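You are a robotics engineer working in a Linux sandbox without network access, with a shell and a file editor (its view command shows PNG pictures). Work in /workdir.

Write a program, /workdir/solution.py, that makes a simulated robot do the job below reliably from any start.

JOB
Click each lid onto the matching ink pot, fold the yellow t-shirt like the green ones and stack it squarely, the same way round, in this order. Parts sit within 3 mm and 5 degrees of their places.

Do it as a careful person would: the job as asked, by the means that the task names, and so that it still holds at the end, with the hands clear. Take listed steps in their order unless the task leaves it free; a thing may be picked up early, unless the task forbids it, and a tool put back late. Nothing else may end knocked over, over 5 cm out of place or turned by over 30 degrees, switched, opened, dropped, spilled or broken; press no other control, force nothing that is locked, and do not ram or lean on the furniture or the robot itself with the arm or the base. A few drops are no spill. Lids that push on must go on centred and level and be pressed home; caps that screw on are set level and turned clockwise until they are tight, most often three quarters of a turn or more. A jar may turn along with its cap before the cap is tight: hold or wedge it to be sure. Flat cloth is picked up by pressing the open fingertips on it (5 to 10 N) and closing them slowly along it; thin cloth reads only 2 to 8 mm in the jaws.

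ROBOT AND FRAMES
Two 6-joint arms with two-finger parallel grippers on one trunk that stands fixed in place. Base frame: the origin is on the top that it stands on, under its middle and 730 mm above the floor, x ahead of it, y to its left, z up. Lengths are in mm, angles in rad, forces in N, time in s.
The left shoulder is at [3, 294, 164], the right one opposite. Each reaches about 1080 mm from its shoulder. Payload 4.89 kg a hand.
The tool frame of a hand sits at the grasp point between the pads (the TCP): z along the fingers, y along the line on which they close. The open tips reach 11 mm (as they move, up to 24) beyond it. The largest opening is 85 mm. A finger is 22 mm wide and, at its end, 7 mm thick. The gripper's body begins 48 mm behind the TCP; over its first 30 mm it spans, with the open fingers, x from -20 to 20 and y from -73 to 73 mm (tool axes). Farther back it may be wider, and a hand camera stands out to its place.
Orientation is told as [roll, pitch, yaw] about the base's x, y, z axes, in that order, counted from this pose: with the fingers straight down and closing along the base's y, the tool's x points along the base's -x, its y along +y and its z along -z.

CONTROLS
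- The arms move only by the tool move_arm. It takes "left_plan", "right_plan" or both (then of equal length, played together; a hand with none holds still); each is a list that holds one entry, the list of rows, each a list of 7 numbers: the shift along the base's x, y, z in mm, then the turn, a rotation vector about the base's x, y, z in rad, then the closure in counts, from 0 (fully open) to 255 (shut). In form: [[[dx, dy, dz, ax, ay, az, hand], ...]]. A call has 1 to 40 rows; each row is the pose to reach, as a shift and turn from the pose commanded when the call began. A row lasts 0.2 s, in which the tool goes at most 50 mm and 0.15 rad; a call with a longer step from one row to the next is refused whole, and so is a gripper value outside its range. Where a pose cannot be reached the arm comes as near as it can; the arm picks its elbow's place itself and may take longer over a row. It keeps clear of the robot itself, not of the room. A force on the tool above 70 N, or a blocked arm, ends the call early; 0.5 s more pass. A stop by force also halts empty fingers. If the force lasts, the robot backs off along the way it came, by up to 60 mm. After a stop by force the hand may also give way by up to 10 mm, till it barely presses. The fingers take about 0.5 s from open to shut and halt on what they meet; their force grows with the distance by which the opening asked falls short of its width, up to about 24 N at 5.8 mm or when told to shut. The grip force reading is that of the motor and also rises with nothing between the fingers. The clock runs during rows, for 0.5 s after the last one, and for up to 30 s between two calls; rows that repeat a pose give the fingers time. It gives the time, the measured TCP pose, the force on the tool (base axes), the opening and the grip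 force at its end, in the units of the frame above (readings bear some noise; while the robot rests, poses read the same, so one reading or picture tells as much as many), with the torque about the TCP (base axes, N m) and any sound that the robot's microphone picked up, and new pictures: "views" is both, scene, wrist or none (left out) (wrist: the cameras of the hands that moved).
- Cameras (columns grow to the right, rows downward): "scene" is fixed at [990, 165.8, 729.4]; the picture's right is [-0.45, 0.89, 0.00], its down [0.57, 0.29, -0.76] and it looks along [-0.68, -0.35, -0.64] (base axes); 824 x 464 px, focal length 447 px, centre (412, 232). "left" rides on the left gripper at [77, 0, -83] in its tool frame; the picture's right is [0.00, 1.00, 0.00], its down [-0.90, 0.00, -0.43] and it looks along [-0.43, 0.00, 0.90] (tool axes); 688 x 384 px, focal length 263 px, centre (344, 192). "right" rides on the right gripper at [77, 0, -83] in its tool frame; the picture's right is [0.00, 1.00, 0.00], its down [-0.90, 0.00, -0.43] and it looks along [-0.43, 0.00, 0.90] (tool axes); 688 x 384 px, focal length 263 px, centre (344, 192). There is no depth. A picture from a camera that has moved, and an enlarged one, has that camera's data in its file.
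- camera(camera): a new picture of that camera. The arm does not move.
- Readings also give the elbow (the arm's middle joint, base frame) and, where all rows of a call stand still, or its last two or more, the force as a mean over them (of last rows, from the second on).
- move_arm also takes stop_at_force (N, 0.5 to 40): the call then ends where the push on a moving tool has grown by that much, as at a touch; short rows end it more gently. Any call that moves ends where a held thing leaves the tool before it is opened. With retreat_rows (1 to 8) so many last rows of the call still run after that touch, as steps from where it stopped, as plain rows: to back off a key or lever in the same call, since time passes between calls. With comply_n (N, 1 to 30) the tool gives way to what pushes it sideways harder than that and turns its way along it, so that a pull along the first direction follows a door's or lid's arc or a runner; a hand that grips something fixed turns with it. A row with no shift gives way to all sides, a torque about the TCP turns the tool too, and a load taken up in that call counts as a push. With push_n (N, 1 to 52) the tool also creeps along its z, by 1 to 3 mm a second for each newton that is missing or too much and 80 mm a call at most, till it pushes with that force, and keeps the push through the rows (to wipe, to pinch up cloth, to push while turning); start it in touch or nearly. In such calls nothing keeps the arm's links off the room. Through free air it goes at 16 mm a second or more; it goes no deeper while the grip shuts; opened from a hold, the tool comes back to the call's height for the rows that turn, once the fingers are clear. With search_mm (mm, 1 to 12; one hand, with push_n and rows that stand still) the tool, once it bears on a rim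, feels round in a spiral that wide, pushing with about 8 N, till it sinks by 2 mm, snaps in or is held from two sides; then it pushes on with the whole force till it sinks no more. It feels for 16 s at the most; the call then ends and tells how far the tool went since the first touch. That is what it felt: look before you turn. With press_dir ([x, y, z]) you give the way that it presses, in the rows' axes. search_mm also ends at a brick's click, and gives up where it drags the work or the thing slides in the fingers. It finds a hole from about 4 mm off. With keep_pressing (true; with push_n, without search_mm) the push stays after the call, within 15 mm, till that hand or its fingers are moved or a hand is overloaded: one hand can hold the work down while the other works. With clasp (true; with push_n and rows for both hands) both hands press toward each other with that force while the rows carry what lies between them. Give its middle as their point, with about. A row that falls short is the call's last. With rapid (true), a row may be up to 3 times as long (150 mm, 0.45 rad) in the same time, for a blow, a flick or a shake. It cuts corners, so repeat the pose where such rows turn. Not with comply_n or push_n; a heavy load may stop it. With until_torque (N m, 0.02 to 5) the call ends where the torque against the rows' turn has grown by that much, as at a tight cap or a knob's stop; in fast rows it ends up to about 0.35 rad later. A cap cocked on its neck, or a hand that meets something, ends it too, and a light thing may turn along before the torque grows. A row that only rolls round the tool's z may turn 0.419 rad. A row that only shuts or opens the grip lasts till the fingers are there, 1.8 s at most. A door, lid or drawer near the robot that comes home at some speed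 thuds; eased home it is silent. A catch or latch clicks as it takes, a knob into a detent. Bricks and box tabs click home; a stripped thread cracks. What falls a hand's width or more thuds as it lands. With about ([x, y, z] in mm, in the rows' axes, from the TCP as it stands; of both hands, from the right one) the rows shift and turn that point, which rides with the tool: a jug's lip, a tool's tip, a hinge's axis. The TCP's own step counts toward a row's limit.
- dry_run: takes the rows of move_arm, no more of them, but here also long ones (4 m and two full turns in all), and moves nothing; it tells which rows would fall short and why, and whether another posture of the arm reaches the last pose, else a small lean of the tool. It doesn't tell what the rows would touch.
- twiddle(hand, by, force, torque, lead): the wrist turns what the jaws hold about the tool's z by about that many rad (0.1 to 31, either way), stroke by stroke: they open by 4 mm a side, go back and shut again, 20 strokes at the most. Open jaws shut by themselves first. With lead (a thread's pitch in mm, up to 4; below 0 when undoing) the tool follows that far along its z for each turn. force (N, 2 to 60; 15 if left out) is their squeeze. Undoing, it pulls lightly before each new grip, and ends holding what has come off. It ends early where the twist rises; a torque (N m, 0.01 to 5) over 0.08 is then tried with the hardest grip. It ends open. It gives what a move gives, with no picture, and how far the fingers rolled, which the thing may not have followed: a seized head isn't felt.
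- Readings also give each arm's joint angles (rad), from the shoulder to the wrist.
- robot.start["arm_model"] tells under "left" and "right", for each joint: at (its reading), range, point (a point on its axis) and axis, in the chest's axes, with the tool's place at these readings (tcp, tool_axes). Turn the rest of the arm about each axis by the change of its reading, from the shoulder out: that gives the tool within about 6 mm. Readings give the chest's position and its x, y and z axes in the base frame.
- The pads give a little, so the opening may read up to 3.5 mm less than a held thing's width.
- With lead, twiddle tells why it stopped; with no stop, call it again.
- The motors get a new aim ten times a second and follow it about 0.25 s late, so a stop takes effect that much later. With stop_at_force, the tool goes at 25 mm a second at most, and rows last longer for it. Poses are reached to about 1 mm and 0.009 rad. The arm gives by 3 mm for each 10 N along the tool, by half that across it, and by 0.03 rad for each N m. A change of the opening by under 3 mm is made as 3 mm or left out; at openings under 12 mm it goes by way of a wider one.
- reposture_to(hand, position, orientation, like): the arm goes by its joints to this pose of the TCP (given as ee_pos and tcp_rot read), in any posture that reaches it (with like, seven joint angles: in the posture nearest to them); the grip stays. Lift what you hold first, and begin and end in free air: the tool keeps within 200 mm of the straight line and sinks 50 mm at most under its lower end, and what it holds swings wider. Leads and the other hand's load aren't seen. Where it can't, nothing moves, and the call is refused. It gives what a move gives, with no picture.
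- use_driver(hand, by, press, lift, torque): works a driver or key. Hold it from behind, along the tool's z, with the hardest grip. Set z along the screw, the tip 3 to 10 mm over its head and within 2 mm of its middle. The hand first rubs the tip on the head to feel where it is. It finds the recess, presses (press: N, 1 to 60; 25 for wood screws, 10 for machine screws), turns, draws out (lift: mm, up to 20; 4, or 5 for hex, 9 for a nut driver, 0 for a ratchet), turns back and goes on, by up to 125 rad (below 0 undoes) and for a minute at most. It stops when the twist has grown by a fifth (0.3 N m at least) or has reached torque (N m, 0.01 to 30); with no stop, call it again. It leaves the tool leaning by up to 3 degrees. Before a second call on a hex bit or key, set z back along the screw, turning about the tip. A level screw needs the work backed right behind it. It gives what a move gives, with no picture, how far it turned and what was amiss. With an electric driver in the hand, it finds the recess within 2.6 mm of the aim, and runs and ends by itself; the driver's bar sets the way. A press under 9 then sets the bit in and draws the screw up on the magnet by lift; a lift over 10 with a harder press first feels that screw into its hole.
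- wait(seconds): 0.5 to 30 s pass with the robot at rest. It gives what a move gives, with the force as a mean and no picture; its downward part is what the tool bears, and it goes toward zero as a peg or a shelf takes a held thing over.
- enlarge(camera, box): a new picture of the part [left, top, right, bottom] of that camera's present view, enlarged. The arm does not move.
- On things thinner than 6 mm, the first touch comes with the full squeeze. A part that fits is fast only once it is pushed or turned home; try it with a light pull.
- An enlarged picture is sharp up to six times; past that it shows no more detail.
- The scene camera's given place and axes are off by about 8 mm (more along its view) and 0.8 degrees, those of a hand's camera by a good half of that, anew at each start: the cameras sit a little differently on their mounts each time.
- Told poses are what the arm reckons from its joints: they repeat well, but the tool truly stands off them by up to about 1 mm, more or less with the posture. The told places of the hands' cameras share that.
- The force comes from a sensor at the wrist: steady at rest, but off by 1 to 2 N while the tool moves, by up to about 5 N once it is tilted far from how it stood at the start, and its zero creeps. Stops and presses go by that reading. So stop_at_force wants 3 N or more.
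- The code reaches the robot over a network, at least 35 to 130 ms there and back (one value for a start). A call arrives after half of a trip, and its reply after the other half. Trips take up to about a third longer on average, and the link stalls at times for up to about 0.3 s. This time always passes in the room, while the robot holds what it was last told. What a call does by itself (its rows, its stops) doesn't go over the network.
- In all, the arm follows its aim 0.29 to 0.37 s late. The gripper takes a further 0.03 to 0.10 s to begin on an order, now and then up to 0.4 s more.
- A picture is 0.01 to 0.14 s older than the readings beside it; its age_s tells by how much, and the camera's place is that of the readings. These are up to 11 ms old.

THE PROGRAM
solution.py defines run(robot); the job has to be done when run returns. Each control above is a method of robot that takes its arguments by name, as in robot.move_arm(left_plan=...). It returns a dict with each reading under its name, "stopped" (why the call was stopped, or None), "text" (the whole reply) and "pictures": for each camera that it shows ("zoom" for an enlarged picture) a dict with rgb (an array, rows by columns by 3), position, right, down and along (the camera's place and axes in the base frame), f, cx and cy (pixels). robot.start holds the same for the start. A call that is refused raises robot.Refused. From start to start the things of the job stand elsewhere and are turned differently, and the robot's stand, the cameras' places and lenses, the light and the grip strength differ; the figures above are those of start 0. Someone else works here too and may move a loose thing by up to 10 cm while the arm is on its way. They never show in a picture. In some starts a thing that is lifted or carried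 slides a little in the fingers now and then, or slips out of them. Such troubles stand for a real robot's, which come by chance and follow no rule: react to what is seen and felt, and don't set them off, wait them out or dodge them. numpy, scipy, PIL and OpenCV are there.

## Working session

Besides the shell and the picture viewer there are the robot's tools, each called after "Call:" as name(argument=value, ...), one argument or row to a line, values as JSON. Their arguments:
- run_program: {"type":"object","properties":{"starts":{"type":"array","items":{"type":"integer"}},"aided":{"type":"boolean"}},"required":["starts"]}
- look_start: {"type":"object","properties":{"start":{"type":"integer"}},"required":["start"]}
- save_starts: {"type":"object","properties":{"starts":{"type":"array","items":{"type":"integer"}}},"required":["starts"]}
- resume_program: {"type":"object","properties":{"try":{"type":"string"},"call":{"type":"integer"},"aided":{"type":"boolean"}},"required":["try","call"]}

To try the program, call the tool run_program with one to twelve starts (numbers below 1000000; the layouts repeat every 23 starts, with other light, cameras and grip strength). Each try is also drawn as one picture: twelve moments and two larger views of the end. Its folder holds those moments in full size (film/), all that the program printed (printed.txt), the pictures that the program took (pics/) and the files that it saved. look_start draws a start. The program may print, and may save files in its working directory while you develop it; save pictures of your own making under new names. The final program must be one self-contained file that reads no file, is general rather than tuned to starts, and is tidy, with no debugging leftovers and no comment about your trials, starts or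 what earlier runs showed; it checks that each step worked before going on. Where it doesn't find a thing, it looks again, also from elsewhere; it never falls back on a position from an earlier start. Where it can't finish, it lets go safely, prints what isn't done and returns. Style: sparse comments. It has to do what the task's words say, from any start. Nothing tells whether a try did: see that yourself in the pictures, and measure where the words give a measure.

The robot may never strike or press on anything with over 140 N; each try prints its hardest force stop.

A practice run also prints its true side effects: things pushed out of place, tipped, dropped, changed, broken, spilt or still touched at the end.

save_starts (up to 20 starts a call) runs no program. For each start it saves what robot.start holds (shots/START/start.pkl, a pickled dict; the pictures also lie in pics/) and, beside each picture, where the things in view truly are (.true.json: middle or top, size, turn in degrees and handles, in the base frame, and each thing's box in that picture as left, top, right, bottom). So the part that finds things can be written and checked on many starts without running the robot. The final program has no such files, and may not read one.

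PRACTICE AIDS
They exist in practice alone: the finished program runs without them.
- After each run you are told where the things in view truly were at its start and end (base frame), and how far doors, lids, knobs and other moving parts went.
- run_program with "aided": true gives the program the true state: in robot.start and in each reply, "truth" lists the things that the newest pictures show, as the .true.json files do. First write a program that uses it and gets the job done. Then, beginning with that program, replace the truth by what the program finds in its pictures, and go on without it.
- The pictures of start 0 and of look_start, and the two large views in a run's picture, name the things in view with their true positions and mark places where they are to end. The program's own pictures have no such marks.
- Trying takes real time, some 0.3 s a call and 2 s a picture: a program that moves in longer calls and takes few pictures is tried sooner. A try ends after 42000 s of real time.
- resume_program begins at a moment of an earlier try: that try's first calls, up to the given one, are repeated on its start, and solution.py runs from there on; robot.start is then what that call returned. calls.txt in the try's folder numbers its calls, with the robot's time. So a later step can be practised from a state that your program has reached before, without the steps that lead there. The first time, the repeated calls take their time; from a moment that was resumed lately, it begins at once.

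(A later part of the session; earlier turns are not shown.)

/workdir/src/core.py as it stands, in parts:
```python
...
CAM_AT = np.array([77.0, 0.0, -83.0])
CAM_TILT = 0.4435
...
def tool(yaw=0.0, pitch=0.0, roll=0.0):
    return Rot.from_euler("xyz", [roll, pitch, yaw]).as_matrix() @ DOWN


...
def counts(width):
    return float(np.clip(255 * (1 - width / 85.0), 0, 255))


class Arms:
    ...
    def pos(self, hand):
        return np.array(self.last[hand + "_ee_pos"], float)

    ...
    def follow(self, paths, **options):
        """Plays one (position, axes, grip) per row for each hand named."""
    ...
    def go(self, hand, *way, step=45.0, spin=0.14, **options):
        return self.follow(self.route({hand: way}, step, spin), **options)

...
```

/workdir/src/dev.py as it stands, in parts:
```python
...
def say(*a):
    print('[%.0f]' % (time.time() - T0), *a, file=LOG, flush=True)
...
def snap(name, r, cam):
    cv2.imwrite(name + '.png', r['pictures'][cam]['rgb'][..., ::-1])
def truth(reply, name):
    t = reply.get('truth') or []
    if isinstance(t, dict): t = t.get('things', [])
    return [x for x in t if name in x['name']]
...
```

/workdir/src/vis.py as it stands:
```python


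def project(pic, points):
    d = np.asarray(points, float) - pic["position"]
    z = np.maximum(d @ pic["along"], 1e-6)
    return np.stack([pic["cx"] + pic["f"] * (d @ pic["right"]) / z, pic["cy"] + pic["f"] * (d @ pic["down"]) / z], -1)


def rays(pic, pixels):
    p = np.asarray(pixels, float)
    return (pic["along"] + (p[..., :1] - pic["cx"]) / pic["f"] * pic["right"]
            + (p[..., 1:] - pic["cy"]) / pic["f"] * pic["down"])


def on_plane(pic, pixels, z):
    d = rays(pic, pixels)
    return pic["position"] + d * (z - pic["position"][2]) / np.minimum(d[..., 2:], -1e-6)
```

```bash
cd /workdir && cat src/kin.py src/body.py src/dev.py && cat mont.py && ls runs
```

```text
UPPER, FORE, OFFSET, WRIST, FLANGE = 425.0, 392.2, 134.0, 100.0, 242.0
BASES = {"left": np.array([60.0, 420.0, 164.0]), "right": np.array([60.0, -420.0, 164.0])}
Z = np.array([0.0, 0.0, 1.0])


def posture(hand, p, r):
    """Joint angles and link ends for a tool pose, or None where it is out of reach."""
    side = 1.0 if hand == "right" else -1.0
    centre = p - FLANGE * r[:, 2]
    w = centre - BASES[hand]
    far = np.hypot(w[0], w[1])
    if far < OFFSET + 5:
        return None
    heading = np.arctan2(w[1], w[0]) - side * np.arcsin(OFFSET / far)
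    out = np.array([np.cos(heading), np.sin(heading), 0.0])
    across = np.cross(Z, out)
    link = unit(np.cross(r[:, 2], across))
    u, v = w @ out - WRIST * (link @ out), w[2] - WRIST * link[2]
    bend = (u * u + v * v - UPPER ** 2 - FORE ** 2) / (2 * UPPER * FORE)
    if abs(bend) > 1:
        return None
    elbow = np.arccos(bend)
    shoulder = np.arctan2(u, v) - np.arctan2(FORE * np.sin(elbow), UPPER + FORE * np.cos(elbow))
    pitch = np.arctan2(link @ out, link[2])
    swing = np.arccos(np.clip(side * (r[:, 2] @ across), -1, 1))
    roll = np.arctan2(link @ r[:, 1], -link @ r[:, 0])
    knee = BASES[hand] + UPPER * (np.sin(shoulder) * out + np.cos(shoulder) * Z)
    return {"q": np.array([side * heading, shoulder, elbow, shoulder + elbow - pitch + np.pi / 2, swing, side * roll]),
            "out": out, "inward": side * across, "elbow": knee, "wrist": BASES[hand] + u * out + v * Z,
            "centre": centre, "link": link}


def reachable(hand, p, r, bend=0.3):
    pose = posture(hand, np.asarray(p, float), r)
    if pose is None:
        return False
    q = pose["q"]
    return bend < q[2] < 2.7 and 0.35 < q[4] < 2.8 and abs(q[5]) < 2.95 and -1.0 < q[3] < 4.6


def lean(r, toward, angle):
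    """The tool tipped so that its fingers point more toward a level direction."""
    return turn(unit(np.cross([toward[0], toward[1], 0.0], Z)) * angle) @ r


def within_reach(hand, p, r):
    outward = np.asarray(p, float) - BASES[hand]
    for angle in np.arange(0, 1.3, 0.05):
        if reachable(hand, p, lean(r, outward, angle), 0.4):
            break
    return lean(r, outward, angle)


def limbs(hand, p, r):
    """The arm as capsules (end, end, radius), from the shoulder to the fingertips."""
    pose = posture(hand, np.asarray(p, float), r)
    base, elbow, wrist, centre = BASES[hand], pose["elbow"], pose["wrist"], pose["centre"]
    n, z = pose["inward"], r[:, 2]
    return [(base - 150 * Z, base + 15 * Z, 66),
            (base + 40 * n, base + 160 * n, 62),
            (base + 138 * n, elbow + 138 * n, 52),
            (elbow + 20 * n, elbow + 150 * n, 58),
            (elbow + 7 * n, wrist + 7 * n, 42),
            (wrist - 10 * n, wrist + 130 * n, 44),
            (wrist + 134 * n - 15 * pose["link"], centre, 42),
            (centre - 20 * z, p - 110 * z, 46),
            (p + r @ [0, -35, -70], p + r @ [0, 35, -70], 34),
            (p + r @ [-50, 0, -100], p + r @ [80, 0, -100], 24),
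            (p - 50 * z, p + 5 * z, 18)]


def gaps(first, second):
    """Distances between the surfaces of two lists of capsules."""
    a, b, ra = (np.array(x, float)[:, None] for x in zip(*first))
    c, d, rc = (np.array(x, float)[None] for x in zip(*second))
    u, v, w = b - a, d - c, a - c
    uu, vv, uv, uw, vw = ((x * y).sum(-1) for x, y in ((u, u), (v, v), (u, v), (u, w), (v, w)))
    s = np.clip((uv * vw - vv * uw) / (uu * vv - uv ** 2 + 1e-6), 0, 1)
    t = np.clip((uv * s + vw) / (vv + 1e-9), 0, 1)
    s = np.clip((uv * t - uw) / (uu + 1e-9), 0, 1)
    return np.linalg.norm(w + s[..., None] * u - t[..., None] * v, axis=-1) - ra - rc

import time, pickle, os
T0 = time.time()
LOG = open('log.txt', 'w')
def say(*a):
    print('[%.0f]' % (time.time() - T0), *a, file=LOG, flush=True)
def keep(name, pic, extra=None):
    pickle.dump((pic, extra), open(name + '.pkl', 'wb'))
def snap(name, r, cam):
    cv2.imwrite(name + '.png', r['pictures'][cam]['rgb'][..., ::-1])
def truth(reply, name):
    t = reply.get('truth') or []
    if isinstance(t, dict): t = t.get('things', [])
    return [x for x in t if name in x['name']]
def ys(r, tag=''):
    t = truth(r, 'yellow')
    s = ''
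    if t:
        t = t[0]
        s = 'own %s neck %s open %.2f top %.0f' % (np.array(t['own_corners']).astype(int).tolist(), np.array(t['neck']).astype(int).tolist(), t['lies_open'], t['top_z'])
    odd = [l for l in r['text'].split('\n') if 'reach' in l or 'short' in l or 'sound' in l or 'clear' in l]
    say(tag, 't=%.1f' % r['time_s'], r['stopped'] or '', *odd, ' '.join('%s %s w%.1f F%s' % (h[0], np.round(r[h + '_ee_pos']).astype(int).tolist(), r[h + '_grip_width'], r[h + '_force']) for h in HANDS), s.replace(', ', ','))
def start_no():
    return int(os.getcwd().split('start')[-1].split('_')[0])
def pinch(A, spots, width=40, push=7):
    """spots: hand -> (xy of the fingertips, R)"""
    def at(p, R, z):
        return np.array([p[0], p[1], z + 11 * abs(R[2, 0])]) - R[:, 2] * 22
    A.follow(A.route({h: [(at(p, R, 70), R, counts(width)), (at(p, R, 6), R)] for h, (p, R) in spots.items()}))
    g0 = counts(width)
    paths = {h: [(A.pos(h), A.rot(h), g) for g in [g0] * 3 + list(np.linspace(g0, 255, 5)[1:])] for h in spots}
    return A.follow(paths, push_n=push)
def top_view(A, hand, p, h=520, other=None):
    R = tool(0, CAM_TILT)
    g = {hand: [(np.array([p[0], p[1], h]) - R @ CAM_AT, R, 0)]}
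    if other: g.update(other)
    return A.follow(A.route(g), views='both')
def shot(A, name, p, h=560, other=None):
    r = top_view(A, 'right', [p[0] + 60, p[1]], h, other); ys(r, name)
    z = A.robot.enlarge(camera='right', box=[174, 40, 514, 280]); snap(name, z, 'zoom'); keep(name, z['pictures']['zoom'], truth(r, 'yellow'))
    return r
def own(r):
    t = truth(r, 'yellow')[0]
    return np.array(t['own_corners']), np.array(t['neck'])
def yaw_of(d):
    return float(np.arctan2(d[1], d[0]))
def closing(hand, p, d, extra=0):
    """tool closing along d, nearest to the neutral roll"""
    w = np.asarray(p)[:2] - BASES[hand][:2]
    y = yaw_of(w) + wrap(yaw_of(d) - np.pi / 2 - yaw_of(w), np.pi)
    return tool(y)
def facing(pos, target):
    """tool axes that aim the hand camera from pos at target, camera on the upper side"""
    a = unit(np.asarray(target, float) - pos)
    return a
import sys, cv2, numpy as np
# usage: mont.py out cols scale files...
out, cols, sc = sys.argv[1], int(sys.argv[2]), float(sys.argv[3])
import os
if os.path.exists(out): os.remove(out)
ims = []
for f in [f for f in sys.argv[4:] if os.path.exists(f)]:
    im = cv2.imread(f)
    im = cv2.resize(im, None, fx=sc, fy=sc, interpolation=cv2.INTER_AREA if sc < 1 else cv2.INTER_CUBIC)
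    p = f.split('/')
    lab = (p[1] + ' ' if p[0] == 'runs' else '') + p[-1][:-4]
    cv2.putText(im, lab, (3, 12), 0, 0.4, (0, 0, 0), 3); cv2.putText(im, lab, (3, 12), 0, 0.4, (255, 255, 255), 1)
    ims.append(im)
H = max(i.shape[0] for i in ims); W = max(i.shape[1] for i in ims)
rows = (len(ims) + cols - 1) // cols
M = np.zeros((rows * H, cols * W, 3), np.uint8)
for k, i in enumerate(ims):
    M[k // cols * H:k // cols * H + i.shape[0], k % cols * W:k % cols * W + i.shape[1]] = i
cv2.imwrite(out, M)
003_start2
004_start2
005_start1
005_start2
005_start4
006_start2
007_start2
008_start1
008_start12
008_start13
008_start17
008_start19
008_start2
008_start4
008_start8
009_start4
```

View /workdir/start0/pics/000_scene.png

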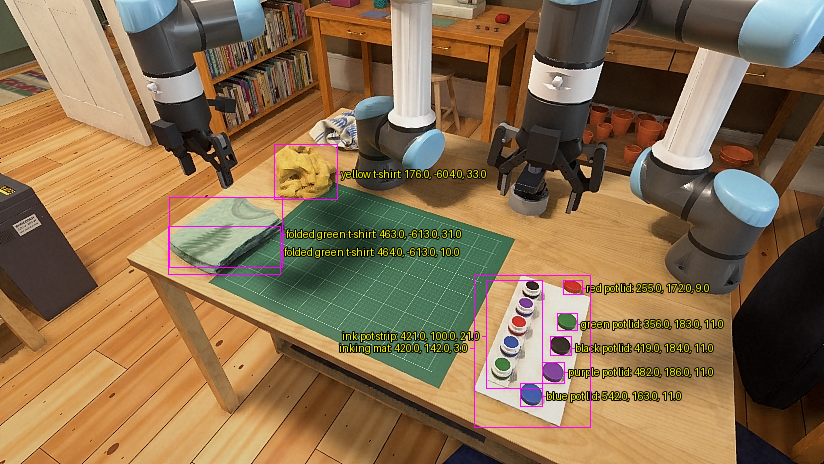

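```bash
cd /workdir && python3 -c "
import json,glob
for f in sorted(glob.glob('shots/0/pics/*.true.json')):
    t=json.load(open(f))
    print(f)
    for x in (t if isinstance(t,list) else t.get('things')):
        if 'shirt' not in x['name']: print('  ',x)
"
python3 -c "
import json,glob
for s in range(23):
    T={}
    for f in sorted(glob.glob('/workdir/shots/%d/pics/*.true.json'%s)):
        t=json.load(open(f))
        for x in (t if isinstance(t,list) else t.get('things')):
            T[x['name']]=x
    o=[]
    for k,x in T.items():
        if 'lid' in k or 'strip' in k or 'inking' in k:
            p=x.get('middle') or x.get('top') or x.get('position')
            o.append('%s %s'%(k[:4],[int(v) for v in p]))
    print(s,' '.join(o).replace(', ',','))
"
```

```text
shots/0/pics/000_left.true.json
   {'name': 'ink pot strip', 'centre': [421.0, 100.0, 21.0], 'size': [40.0, 256.0, 30.0], 'yaw': 91.0, 'tilt': 0, 'foot_top_z': [6.0, 36.0], 'box': [333, 0, 362, 169]}
   {'name': 'green pot lid', 'centre': [356.0, 183.0, 11.0], 'size': [36.0, 36.0, 10.0], 'yaw': 91.0, 'tilt': 0, 'foot_top_z': [6.0, 17.0], 'box': [394, 26, 421, 56]}
   {'name': 'blue pot lid', 'centre': [542.0, 163.0, 11.0], 'size': [36.0, 36.0, 10.0], 'yaw': 146.0, 'tilt': 0, 'foot_top_z': [6.0, 17.0], 'box': [375, 154, 397, 176]}
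   {'name': 'red pot lid', 'centre': [255.0, 172.0, 9.0], 'size': [36.0, 36.0, 10.0], 'yaw': 127.0, 'tilt': 13, 'foot_top_z': [-2.0, 20.0]}
   {'name': 'purple pot lid', 'centre': [482.0, 186.0, 11.0], 'size': [36.0, 36.0, 10.0], 'yaw': 91.0, 'tilt': 0, 'foot_top_z': [6.0, 17.0], 'box': [390, 118, 414, 142]}
   {'name': 'black pot lid', 'centre': [419.0, 184.0, 11.0], 'size': [36.0, 36.0, 10.0], 'yaw': 91.0, 'tilt': 0, 'foot_top_z': [6.0, 17.0], 'box': [392, 75, 417, 101]}
   {'name': 'inking mat', 'centre': [420.0, 142.0, 3.0], 'size': [150.0, 310.0, 6.0], 'yaw': 91.0, 'tilt': 0, 'foot_top_z': [0.0, 6.0], 'box': [323, 0, 433, 182]}
shots/0/pics/000_right.true.json
   {'name': 'ink pot strip', 'centre': [421.0, 100.0, 21.0], 'size': [40.0, 256.0, 30.0], 'yaw': 91.0, 'tilt': 0, 'foot_top_z': [6.0, 36.0]}
   {'name': 'green pot lid', 'centre': [356.0, 183.0, 11.0], 'size': [36.0, 36.0, 10.0], 'yaw': 91.0, 'tilt': 0, 'foot_top_z': [6.0, 17.0]}
   {'name': 'blue pot lid', 'centre': [542.0, 163.0, 11.0], 'size': [36.0, 36.0, 10.0], 'yaw': 146.0, 'tilt': 0, 'foot_top_z': [6.0, 17.0]}
   {'name': 'red pot lid', 'centre': [255.0, 172.0, 9.0], 'size': [36.0, 36.0, 10.0], 'yaw': 127.0, 'tilt': 13, 'foot_top_z': [-2.0, 20.0]}
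   {'name': 'purple pot lid', 'centre': [482.0, 186.0, 11.0], 'size': [36.0, 36.0, 10.0], 'yaw': 91.0, 'tilt': 0, 'foot_top_z': [6.0, 17.0]}
   {'name': 'black pot lid', 'centre': [419.0, 184.0, 11.0], 'size': [36.0, 36.0, 10.0], 'yaw': 91.0, 'tilt': 0, 'foot_top_z': [6.0, 17.0]}
   {'name': 'inking mat', 'centre': [420.0, 142.0, 3.0], 'size': [150.0, 310.0, 6.0], 'yaw': 91.0, 'tilt': 0, 'foot_top_z': [0.0, 6.0]}
shots/0/pics/000_scene.true.json
   {'name': 'ink pot strip', 'centre': [421.0, 100.0, 21.0], 'size': [40.0, 256.0, 30.0], 'yaw': 91.0, 'tilt': 0, 'foot_top_z': [6.0, 36.0], 'box': [486, 280, 542, 388]}
   {'name': 'green pot lid', 'centre': [356.0, 183.0, 11.0], 'size': [36.0, 36.0, 10.0], 'yaw': 91.0, 'tilt': 0, 'foot_top_z': [6.0, 17.0], 'box': [557, 313, 577, 330]}
   {'name': 'blue pot lid', 'centre': [542.0, 163.0, 11.0], 'size': [36.0, 36.0, 10.0], 'yaw': 146.0, 'tilt': 0, 'foot_top_z': [6.0, 17.0], 'box': [520, 383, 542, 406]}
   {'name': 'red pot lid', 'centre': [255.0, 172.0, 9.0], 'size': [36.0, 36.0, 10.0], 'yaw': 127.0, 'tilt': 13, 'foot_top_z': [-2.0, 20.0], 'box': [563, 280, 582, 294]}
   {'name': 'purple pot lid', 'centre': [482.0, 186.0, 11.0], 'size': [36.0, 36.0, 10.0], 'yaw': 91.0, 'tilt': 0, 'foot_top_z': [6.0, 17.0], 'box': [542, 362, 564, 383]}
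   {'name': 'black pot lid', 'centre': [419.0, 184.0, 11.0], 'size': [36.0, 36.0, 10.0], 'yaw': 91.0, 'tilt': 0, 'foot_top_z': [6.0, 17.0], 'box': [550, 336, 571, 355]}
   {'name': 'inking mat', 'centre': [420.0, 142.0, 3.0], 'size': [150.0, 310.0, 6.0], 'yaw': 91.0, 'tilt': 0, 'foot_top_z': [0.0, 6.0], 'box': [474, 275, 590, 427]}Traceback (most recent call last):
  File "<string>", line 13, in <module>
    o.append('%s %s'%(k[:4],[int(v) for v in p]))
                                             ^
TypeError: 'NoneType' object is not iterable
```

View /workdir/shots/0/pics/000_left.png

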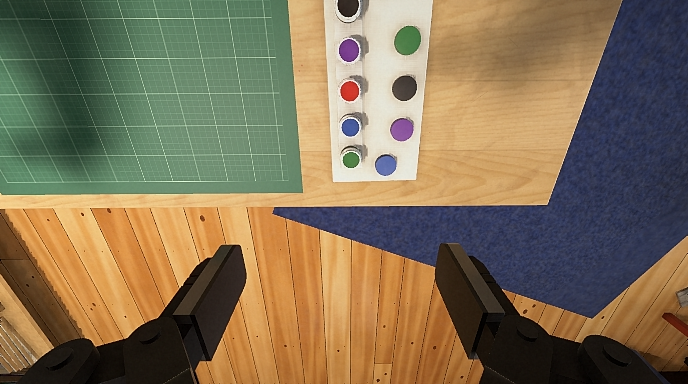

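```bash
cd /workdir && python3 -c "
import json,glob
for s in range(26):
    T={}
    for f in sorted(glob.glob('/workdir/shots/%d/pics/*.true.json'%s)):
        t=json.load(open(f))
        for x in (t if isinstance(t,list) else t.get('things')):
            T[x['name']]=x
    o=[]
    for k,x in sorted(T.items()):
        if 'lid' in k or 'strip' in k or 'inking' in k:
            p=x.get('centre')
            o.append('%s%s%s%s'%(k[:4],[int(v) for v in p], 'y%d'%x['yaw'] if 'lid' not in k else '', 't%d'%x['tilt'] if x['tilt'] else ''))
    print(s,' '.join(o).replace(', ',','))
"
```

```text
0 blac[419,184,11] blue[542,163,11] gree[356,183,11] ink [421,100,21]y91 inki[420,142,3]y91 purp[482,186,11] red [255,172,9]t13
1 blac[531,165,11] blue[652,180,11] gree[462,211,10]t15 ink [530,91,21]y93 inki[528,133,3]y93 purp[589,178,11] red [373,165,11]
2 blac[547,191,11] blue[697,220,11] gree[486,173,11] ink [571,111,21]y107 inki[559,151,3]y107 purp[607,210,11] red [426,154,11]
3 blac[528,94,11] blue[394,186,11] gree[324,193,11] ink [255,85,21]y-92t3 inki[412,135,3]y89 purp[448,97,11] red [262,172,11]
4 blac[606,173,11] blue[763,192,10]t16 gree[546,150,11] ink [607,89,21]y90 inki[607,131,3]y90 purp[662,162,11] red [488,190,11]
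5 blac[162,207,11] blue[282,303,11] gree[116,165,11] ink [185,65,21]y101t4 purp[204,292,11]t20 red [25,129,9]t12
6 blac[621,186,11] blue[741,210,10]t18 gree[559,192,11] ink [613,102,21]y84 inki[617,144,3]y84 purp[684,179,11] red [496,199,11]
7 blac[552,173,11] blue[716,180,11] gree[502,146,11] ink [579,74,21]y100 inki[572,116,3]y100 purp[626,168,11] red [418,107,11]
8 blac[612,158,11] blue[731,201,11]t20 gree[551,194,10]t14 ink [618,74,21]y94 inki[615,116,3]y94 purp[685,139,11] red [499,133,11]
9 blac[623,185,11] blue[761,234,9]t14 gree[756,159,11] ink [683,73,21]y-82 inki[626,143,3]y94 purp[670,220,11] red [498,161,11]
10 blac[300,130,11] blue[544,216,11] gree[357,194,11] ink [483,113,21]y-86 inki[422,154,3]y92 purp[420,220,11] red [294,191,11]
11 blac[527,182,11] blue[645,161,11] gree[363,99,9]t14 ink [527,98,21]y90 inki[527,140,3]y90 purp[590,182,11] red [407,197,11]
12 blac[508,172,11] blue[671,235,8]t11 gree[450,218,11] ink [515,108,21]y90 inki[515,150,3]y90 purp[578,192,11] red [354,183,10]t15
13 blac[570,181,11] blue[725,151,9]t13 gree[478,179,11] ink [527,63,21]y80t8 inki[560,142,3]y90 purp[644,187,11] red [410,188,11]
14 blac[625,215,11] blue[638,158,11] gree[563,225,11] ink [669,67,19]y75t6 inki[618,173,3]y81 purp[687,205,11] red [459,219,9]t13
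15 blac[96,303,11] blue[205,402,11] gree[27,272,11] ink [112,166,21]y147 purp[212,312,11] red [-32,202,9]t14
16 blac[296,305,11] blue[283,392,9]t14 gree[111,244,11] ink [143,140,21]y-44 purp[209,375,11] red [53,160,9]t14
17 blac[641,187,10]t18 blue[753,117,11] gree[576,208,10]t16 ink [608,71,21]y74 inki[620,112,3]y74 purp[692,134,11] red [515,224,10]t18
18 blac[645,228,11] blue[771,234,11] gree[582,232,11] ink [674,120,21]y71 inki[642,186,3]y86 purp[708,224,11] red [506,231,11]
19 blac[667,209,9]t12 blue[672,122,10]t14 gree[488,225,9]t13 ink [393,76,21]y-80 inki[510,139,3]y87 purp[607,94,11] red [352,210,9]t13
20 blac[592,151,11] blue[532,72,11] gree[415,198,11] ink [368,100,21]y-78 inki[467,143,3]y77 purp[538,169,11] red [354,212,11]
21 blac[614,186,11] blue[766,206,11]t18 gree[454,165,10]t16 ink [577,72,21]y-107 inki[614,144,3]y91 purp[681,169,11] red [493,220,11]t18
22 blac[487,135,11] blue[753,210,10]t16 gree[470,73,10]t17 ink [675,71,21]y94 inki[623,132,3]y89 purp[680,164,11] red [537,198,11]
23 blac[419,184,11] blue[542,163,11] gree[356,183,11] ink [421,100,21]y91 inki[420,142,3]y91 purp[482,186,11] red [255,172,9]t13
24 blac[531,165,11] blue[652,180,11] gree[462,211,10]t15 ink [530,91,21]y93 inki[528,133,3]y93 purp[589,178,11] red [373,165,11]
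25 blac[547,191,11] blue[697,220,11] gree[486,173,11] ink [571,111,21]y107 inki[559,151,3]y107 purp[607,210,11] red [426,154,11]
```

```bash
cd /workdir && cat > src/l1.py <<'EOF'
def lidstate(r, tag):
    o = []
    for x in truth(r, 'pot'):
        o.append('%s%s t%s' % (x['name'][:4], x['centre'], x['tilt']))
    say(tag, 't=%.1f' % r['time_s'], r['stopped'] or '', r['left_ee_pos'], 'w', r['left_grip_width'], 'F', r['left_force'], 'T', r['left_wrist_torque'], ' '.join(o).replace(', ', ',').replace('.0', ''))
    say('   ', [l for l in r['text'].split('\n') if not any(k in l for k in ('_ee_pos', '_rot', '_force', '_torque', '_width', 'joint', 'elbow', 'chest', 'time_s'))], {k: v for k, v in r.items() if 'sound' in k})
def run(robot):
    A = Arms(robot)
    r = robot.start
    say(list(r.keys()))
    strip = truth(r, 'strip')[0]
    c = np.array(strip['centre'])
    R = tool(0, CAM_TILT)
    r = A.go('left', (np.array([c[0], c[1] + 40, 300]) - R @ CAM_AT, R, 0), views='wrist'); snap('a', r, 'left'); lidstate(r, 'a')
    lid = np.array(truth(r, 'black pot lid')[0]['centre'])
    R = tool(0)
    r = A.go('left', (lid + [0, 0, 70], R, counts(56)), views='wrist'); snap('b', r, 'left'); lidstate(r, 'b')
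    r = A.go('left', ([lid[0], lid[1], 30], R), views='wrist'); snap('c', r, 'left'); lidstate(r, 'c')
    r = A.go('left', (None, R, 255), views='wrist'); snap('d', r, 'left'); lidstate(r, 'd')
    r = A.go('left', ([lid[0], lid[1], 100], R), views='wrist'); snap('e', r, 'left'); lidstate(r, 'e')
    a = np.radians(strip['yaw'] - 90)
    pot = c + np.array([np.cos(a), np.sin(a), 0]) * -100
    r = A.go('left', ([pot[0], pot[1], 100], R), views='wrist'); snap('f', r, 'left'); lidstate(r, 'f')
    z = robot.enlarge(camera='left', box=[244, 130, 444, 290]); snap('f2', z, 'zoom')
    r = A.go('left', ([pot[0], pot[1], 68], R), views='wrist'); snap('g', r, 'left'); lidstate(r, 'g')
    r = A.go('left', ([pot[0], pot[1], 45], R), step=2, stop_at_force=4, views='wrist'); snap('h', r, 'left'); lidstate(r, 'h')
    for n in (10, 20, 30, 45):
        r = A.follow({'left': [(A.pos('left'), R, 255)] * 6}, push_n=n, views='wrist'); snap('i%d' % n, r, 'left'); lidstate(r, 'i%d' % n)
    r = A.go('left', (None, R, counts(56)), views='wrist'); lidstate(r, 'j')
    r = A.go('left', ([pot[0], pot[1], 100], R), views='both'); snap('k', r, 'left'); lidstate(r, 'k')
    R = tool(0, -0.6)
    z = robot.enlarge(camera='scene', box=[480, 260, 600, 340]); snap('l', z, 'zoom')
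    say(r['truth'])
EOF
cat src/core.py src/vis.py src/kin.py src/body.py src/dev.py src/l1.py > solution.py
```

```text
(no output)
```

Call:
run_program(
  starts=[0],
  aided=true,
)

```text
start 0: the program ran to its end; ended at 23 s after 16 calls; force stops 0; side effects: none; picture: runs/010_start0/film.png
truly, at the start (base frame, mm): ink pot strip middle [421.0, 100.0, 21.0], turned 91.0 degrees; green pot lid middle [356.0, 183.0, 11.0], turned 91.0 degrees; blue pot lid middle [542.0, 163.0, 11.0], turned 146.0 degrees; red pot lid middle [255.0, 172.0, 9.0], turned 127.0 degrees; purple pot lid middle [482.0, 186.0, 11.0], turned 91.0 degrees; black pot lid middle [419.0, 184.0, 11.0], turned 91.0 degrees; yellow t-shirt middle [176.0, -604.0, 33.0], its own corners (two of the hem, then the upper outer ends) [[132.0, -580.0, 1.0], [196.0, -594.0, 1.0], [263.0, -602.0, 1.0], [106.0, -630.0, 1.0]], the middle of its top edge [219.0, -609.0, 40.0], 18% lying open; folded green t-shirt middle [463.0, -613.0, 31.0], turned 87.0 degrees; folded green t-shirt middle [464.0, -613.0, 10.0], turned 84.0 degrees; inking mat middle [420.0, 142.0, 3.0], turned 91.0 degrees
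truly, at the end (base frame, mm): ink pot strip middle [421.0, 100.0, 21.0], turned 91.0 degrees; green pot lid middle [356.0, 183.0, 11.0], turned 91.0 degrees; blue pot lid middle [542.0, 163.0, 11.0], turned 146.0 degrees; red pot lid middle [255.0, 172.0, 9.0], turned 127.0 degrees; purple pot lid middle [482.0, 186.0, 11.0], turned 91.0 degrees; black pot lid middle [340.0, 97.0, 28.0], turned 91.0 degrees; yellow t-shirt middle [176.0, -604.0, 33.0], its own corners (two of the hem, then the upper outer ends) [[132.0, -580.0, 1.0], [196.0, -594.0, 1.0], [263.0, -602.0, 1.0], [106.0, -630.0, 1.0]], the middle of its top edge [219.0, -609.0, 40.0], 18% lying open; inking mat middle [420.0, 142.0, 3.0], turned 91.0 degrees; folded green t-shirt middle [463.0, -613.0, 31.0], turned 87.0 degrees; folded green t-shirt middle [464.0, -613.0, 10.0], turned 84.0 degrees
```

```bash
cd /workdir && cat runs/010_start0/log.txt | cut -c1-420; cd runs/010_start0; python3 ../../mont.py ../../tmp/m.png 2 1 a.png b.png e.png f2.png h.png l.png
```

```text
[0] ['stopped', 'text', 'time_s', 'left_ee_pos', 'left_tcp_rot', 'left_force', 'left_wrist_torque', 'left_grip_width', 'left_grip_force', 'left_joint angles', 'left_elbow', 'right_ee_pos', 'right_tcp_rot', 'right_force', 'right_wrist_torque', 'right_grip_width', 'right_grip_force', 'right_joint angles', 'right_elbow', 'chest position', 'chest axes', 'truth', 'pictures', 'arm_model']
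[2] a t=1.5  [454.5, 140.4, 192.0] w 85.1 F [0.5, -0.2, 2.1] T [0.0, -0.09, -0.02] ink [421,100,21] t0 gree[356,183,11] t0 blue[542,163,11] t0 red [255,172,9] t13 purp[482,186,11] t0 blac[419,184,11] t0
[2]     [] {}
[4] b t=3.0  [419.8, 183.5, 81.1] w 56.4 F [0.3, -0.5, -0.4] T [0.09, 0.02, 0.02] ink [421,100,21] t0 gree[356,183,11] t0 blue[542,163,11] t0 red [255,172,9] t13 purp[482,186,11] t0 blac[419,184,11] t0
[4]     [] {}
[5] c t=4.2  [418.2, 184.1, 30.2] w 56.4 F [-0.8, -0.3, 0.4] T [0.04, -0.1, 0.02] ink [421,100,21] t0 gree[356,183,11] t0 blue[542,163,11] t0 red [255,172,9] t13 purp[482,186,11] t0 blac[419,184,11] t0
[5]     [] {}
[9] d t=5.8  [418.4, 184.1, 30.2] w 36.5 F [-0.6, -0.8, 0.2] T [0.1, -0.09, 0.03] ink [421,100,21] t0 gree[356,183,11] t0 blue[542,163,11] t0 red [255,172,9] t13 purp[482,186,11] t0 blac[419,184,11] t0
[9]     [] {}
[11] e t=6.9  [419.4, 184.2, 100.2] w 36.5 F [-0.3, -0.7, -0.4] T [0.1, -0.04, -0.02] ink [421,100,21] t0 gree[356,183,11] t0 blue[542,163,11] t0 red [255,172,9] t13 purp[482,186,11] t0 blac[420,184,82] t0
[11]     [] {}
[14] f t=8.2  [320.3, 98.5, 99.5] w 36.5 F [0.3, 0.2, -0.6] T [-0.02, 0.05, 0.02] ink [421,100,21] t0 gree[356,183,11] t0 blue[542,163,11] t0 red [255,172,9] t13 purp[482,186,11] t0 blac[321,98,81] t0
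[14]     [] {}
[16] g t=9.2  [321.2, 97.6, 67.9] w 36.5 F [0.3, -0.3, 0.0] T [0.05, 0.03, 0.03] ink [421,100,21] t0 gree[356,183,11] t0 blue[542,163,11] t0 red [255,172,9] t13 purp[482,186,11] t0 blac[322,97,49] t0
[16]     [] {}
[20] h t=11.2 stopped in row 7 (left hand): the force on the tool changed by as much as was asked; the commanded pose now lies on the row's line, as far along as the tool got [321.3, 98.0, 59.3] w 36.5 F [0.1, 0.0, -0.1] T [0.01, 0.02, 0.0] ink [421,100,21] t0 gree[356,183,11] t0 blue[542,163,11] t0 red [255,172,9] t13 purp[482,186,11] t0 blac[322,98,41] t4
[20]     ["stopped in row 7 (left hand): the force on the tool changed by as much as was asked; the commanded pose now lies on the row's line, as far along as the tool got"] {}
[23] i10 t=13.2  [322.3, 97.8, 55.6] w 36.5 F [1.3, -0.3, 8.0] T [0.06, 0.0, 0.0] ink [421,100,21] t0 gree[356,183,11] t0 blue[542,163,11] t0 red [255,172,9] t13 purp[482,186,11] t0 blac[323,98,38] t24
[23]     ['left_mean force: [0.73, 0.49, 7.43]', 'right_mean force: [-0.13, -0.07, -0.05]'] {}
[27] i20 t=15.1  [323.6, 97.5, 48.9] w 35.9 F [2.5, 0.1, 12.7] T [0.12, -0.04, 0.02] ink [421,100,21] t0 gree[356,183,11] t0 blue[542,163,11] t0 red [255,172,9] t13 purp[482,186,11] t0 blac[325,97,36] t33
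[27]     ['left_mean force: [1.36, 0.55, 12.95]', 'right_mean force: [-0.1, -0.09, -0.04]'] {}
[32] i30 t=17.0  [322.8, 97.5, 34.0] w 35.1 F [2.4, 0.2, 18.6] T [0.09, 0.07, 0.0] ink [420,100,21] t0 gree[356,183,11] t0 blue[542,163,11] t0 red [255,172,9] t13 purp[482,186,11] t0 blac[326,97,36] t37
[32]     ['left_mean force: [2.14, 0.61, 15.99]', 'right_mean force: [-0.15, -0.06, -0.02]'] {}
[37] i45 t=18.9  [323.2, 97.5, 32.0] w 35.1 F [-5.2, 2.3, 46.9] T [0.21, 0.15, 0.05] ink [421,100,21] t0 gree[356,183,11] t0 blue[542,163,11] t0 red [255,172,9] t12 purp[482,186,11] t0 blac[327,97,35] t38
[37]     ['left_mean force: [-3.69, 2.7, 41.88]', 'right_mean force: [-0.2, -0.08, -0.08]'] {}
[49] j t=21.9  [322.7, 96.9, 24.5] w 58.0 F [-1.3, 0.4, 27.9] T [0.07, 0.08, 0.02] ink [421,100,21] t0 gree[356,183,11] t0 blue[542,163,11] t0 red [255,172,9] t12 purp[482,186,11] t0 blac[340,97,28] t90
[49]     [] {}
[53] k t=22.9 stopped in row 2 (left hand): the held thing left the tool; the commanded pose is now the measured one [319.6, 99.6, 79.7] w 56.4 F [0.1, -0.5, -0.6] T [0.08, 0.0, 0.01] ink [421,100,21] t0 gree[356,183,11] t0 blue[542,163,11] t0 red [255,172,9] t13 purp[482,186,11] t0 blac[340,97,28] t90
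[53]     ['stopped in row 2 (left hand): the held thing left the tool; the commanded pose is now the measured one'] {}
[54] [{'name': 'ink pot strip', 'centre': [421.0, 100.0, 21.0], 'size': [40.0, 256.0, 30.0], 'yaw': 91.0, 'tilt': 0, 'foot_top_z': [6.0, 36.0]}, {'name': 'green pot lid', 'centre': [356.0, 183.0, 11.0], 'size': [36.0, 36.0, 10.0], 'yaw': 91.0, 'tilt': 0, 'foot_top_z': [6.0, 17.0]}, {'name': 'blue pot lid', 'centre': [542.0, 163.0, 11.0], 'size': [36.0, 36.0, 10.0], 'yaw': 146.0, 'tilt': 0, 'foot_top_z': [6.0, 17.0]},
```

View /workdir/tmp/m.png

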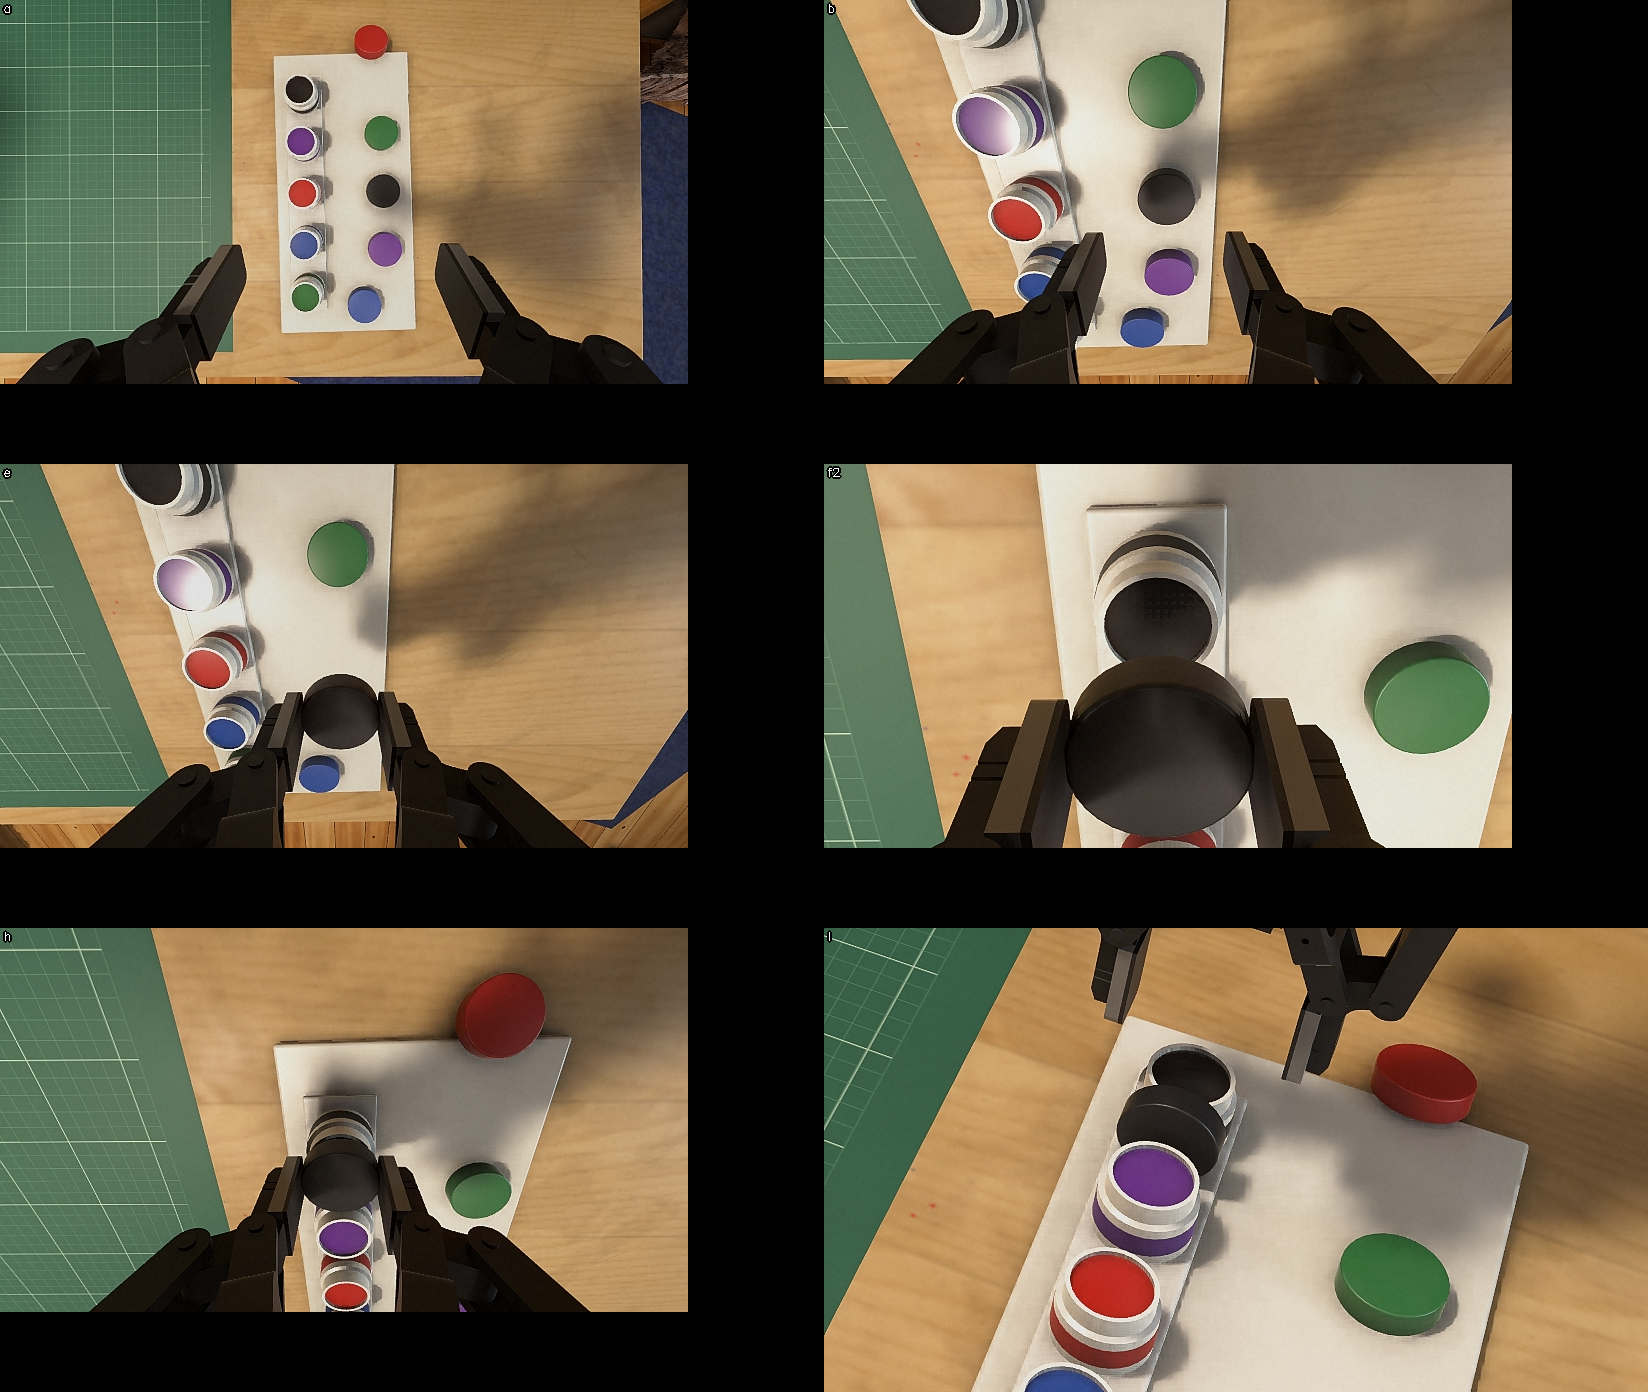

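```bash
cd /workdir && cat > src/l2.py <<'EOF'
def lidstate(r, tag, name):
    o = []
    for x in truth(r, 'pot'):
        if name in x['name'] or 'strip' in x['name']:
            o.append('%s%s t%s' % (x['name'][:4], x['centre'], x['tilt']))
    say(tag, 't=%.1f' % r['time_s'], (r['stopped'] or '')[:50], r['left_ee_pos'], 'w', r['left_grip_width'], 'F', r['left_force'], ' '.join(o).replace(', ', ',').replace('.0', ''),
        [l for l in r['text'].split('\n')[1 if r['stopped'] else 0:] if not any(k in l for k in ('_ee_pos', '_rot', '_force', '_torque', '_width', 'joint', 'elbow', 'chest', 'time_s', 'mean force'))], {k: v for k, v in r.items() if 'sound' in k})
def run(robot):
    A = Arms(robot)
    r = robot.start
    strip = truth(r, 'strip')[0]
    c = np.array(strip['centre'])
    a = np.radians(strip['yaw'] - 90)
    R = tool(0)
    V = dict(views='wrist')
    for k, (name, off) in enumerate((('black', 0), ('purple', 1), ('red', 2), ('blue', -1.5), ('green', 3))):
        r = A.go('left', ([450, 150, 200], R, counts(56)), **V)
        lid = np.array(truth(r, name + ' pot lid')[0]['centre'])
        r = A.go('left', ([lid[0], lid[1], 80], R, counts(56)), ([lid[0], lid[1], 40], R))
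        r = A.go('left', ([lid[0], lid[1], 30], R), (None, R, 255), ([lid[0], lid[1], 100], R), **V); lidstate(r, 'up', name); snap('up%d' % k, r, 'left')
        held = np.array(truth(r, name + ' pot lid')[0]['centre']) - A.pos('left')
        pot = c + np.array([np.cos(a), np.sin(a), 0]) * (k - 2) * 52
        say(name, off, pot, held)
        p = pot + [off, 0, 0] - [held[0], 0, 0]
        r = A.go('left', ([p[0], p[1], 100], R), ([p[0], p[1], 68], R))
        r = A.go('left', ([p[0], p[1], 64], R), **V); lidstate(r, 'g', name)
        r = A.go('left', ([p[0], p[1], 45], R), step=2, stop_at_force=4, **V); lidstate(r, 'h', name)
        r = A.follow({'left': [(A.pos('left'), R, 255)] * 4}, push_n=6, **V); lidstate(r, 'i', name)
        r = A.go('left', (None, R, counts(50)), (None, R, counts(50)), ([p[0], p[1], 80], R), (None, R, 255), **V); lidstate(r, 'j', name)
        z = robot.enlarge(camera='scene', box=[480, 260, 600, 380]); snap('j%d' % k, z, 'zoom')
        r = A.go('left', ([p[0], p[1], 55], R), step=2, stop_at_force=4, **V); lidstate(r, 'k', name)
        for n in (10, 20, 30, 40, 50):
            r = A.follow({'left': [(A.pos('left'), R, 255)] * 5}, push_n=n, **V); lidstate(r, 'l%d' % n, name)
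        r = A.go('left', ([p[0], p[1], 100], R), **V); lidstate(r, 'm', name)
        z = robot.enlarge(camera='scene', box=[480, 260, 600, 380]); snap('m%d' % k, z, 'zoom')
EOF
cat src/core.py src/vis.py src/kin.py src/body.py src/dev.py src/l2.py > solution.py
```

```text
(no output)
```

Call:
run_program(
  starts=[0],
  aided=true,
)

```text
start 0: the program ran to its end; ended at 131 s after 85 calls; force stops 0; side effects: none; picture: runs/011_start0/film.png
truly, at the start (base frame, mm): ink pot strip middle [421.0, 100.0, 21.0], turned 91.0 degrees; green pot lid middle [356.0, 183.0, 11.0], turned 91.0 degrees; blue pot lid middle [542.0, 163.0, 11.0], turned 146.0 degrees; red pot lid middle [255.0, 172.0, 9.0], turned 127.0 degrees; purple pot lid middle [482.0, 186.0, 11.0], turned 91.0 degrees; black pot lid middle [419.0, 184.0, 11.0], turned 91.0 degrees; yellow t-shirt middle [176.0, -604.0, 33.0], its own corners (two of the hem, then the upper outer ends) [[132.0, -580.0, 1.0], [196.0, -594.0, 1.0], [263.0, -602.0, 1.0], [106.0, -630.0, 1.0]], the middle of its top edge [219.0, -609.0, 40.0], 18% lying open; folded green t-shirt middle [463.0, -613.0, 31.0], turned 87.0 degrees; folded green t-shirt middle [464.0, -613.0, 10.0], turned 84.0 degrees; inking mat middle [420.0, 142.0, 3.0], turned 91.0 degrees
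truly, at the end (base frame, mm): ink pot strip middle [426.0, 98.0, 21.0], turned 92.0 degrees; green pot lid middle [530.0, 101.0, 33.0], turned 91.0 degrees; blue pot lid middle [299.0, -581.0, 18.0], turned 77.0 degrees; red pot lid middle [426.0, 98.0, 33.0], turned 127.0 degrees; yellow t-shirt middle [176.0, -604.0, 33.0], its own corners (two of the hem, then the upper outer ends) [[132.0, -580.0, 1.0], [196.0, -594.0, 1.0], [263.0, -602.0, 1.0], [106.0, -630.0, 1.0]], the middle of its top edge [219.0, -609.0, 40.0], 18% lying open; inking mat middle [422.0, 141.0, 3.0], turned 91.0 degrees; folded green t-shirt middle [463.0, -613.0, 31.0], turned 87.0 degrees; folded green t-shirt middle [464.0, -613.0, 10.0], turned 84.0 degrees
```

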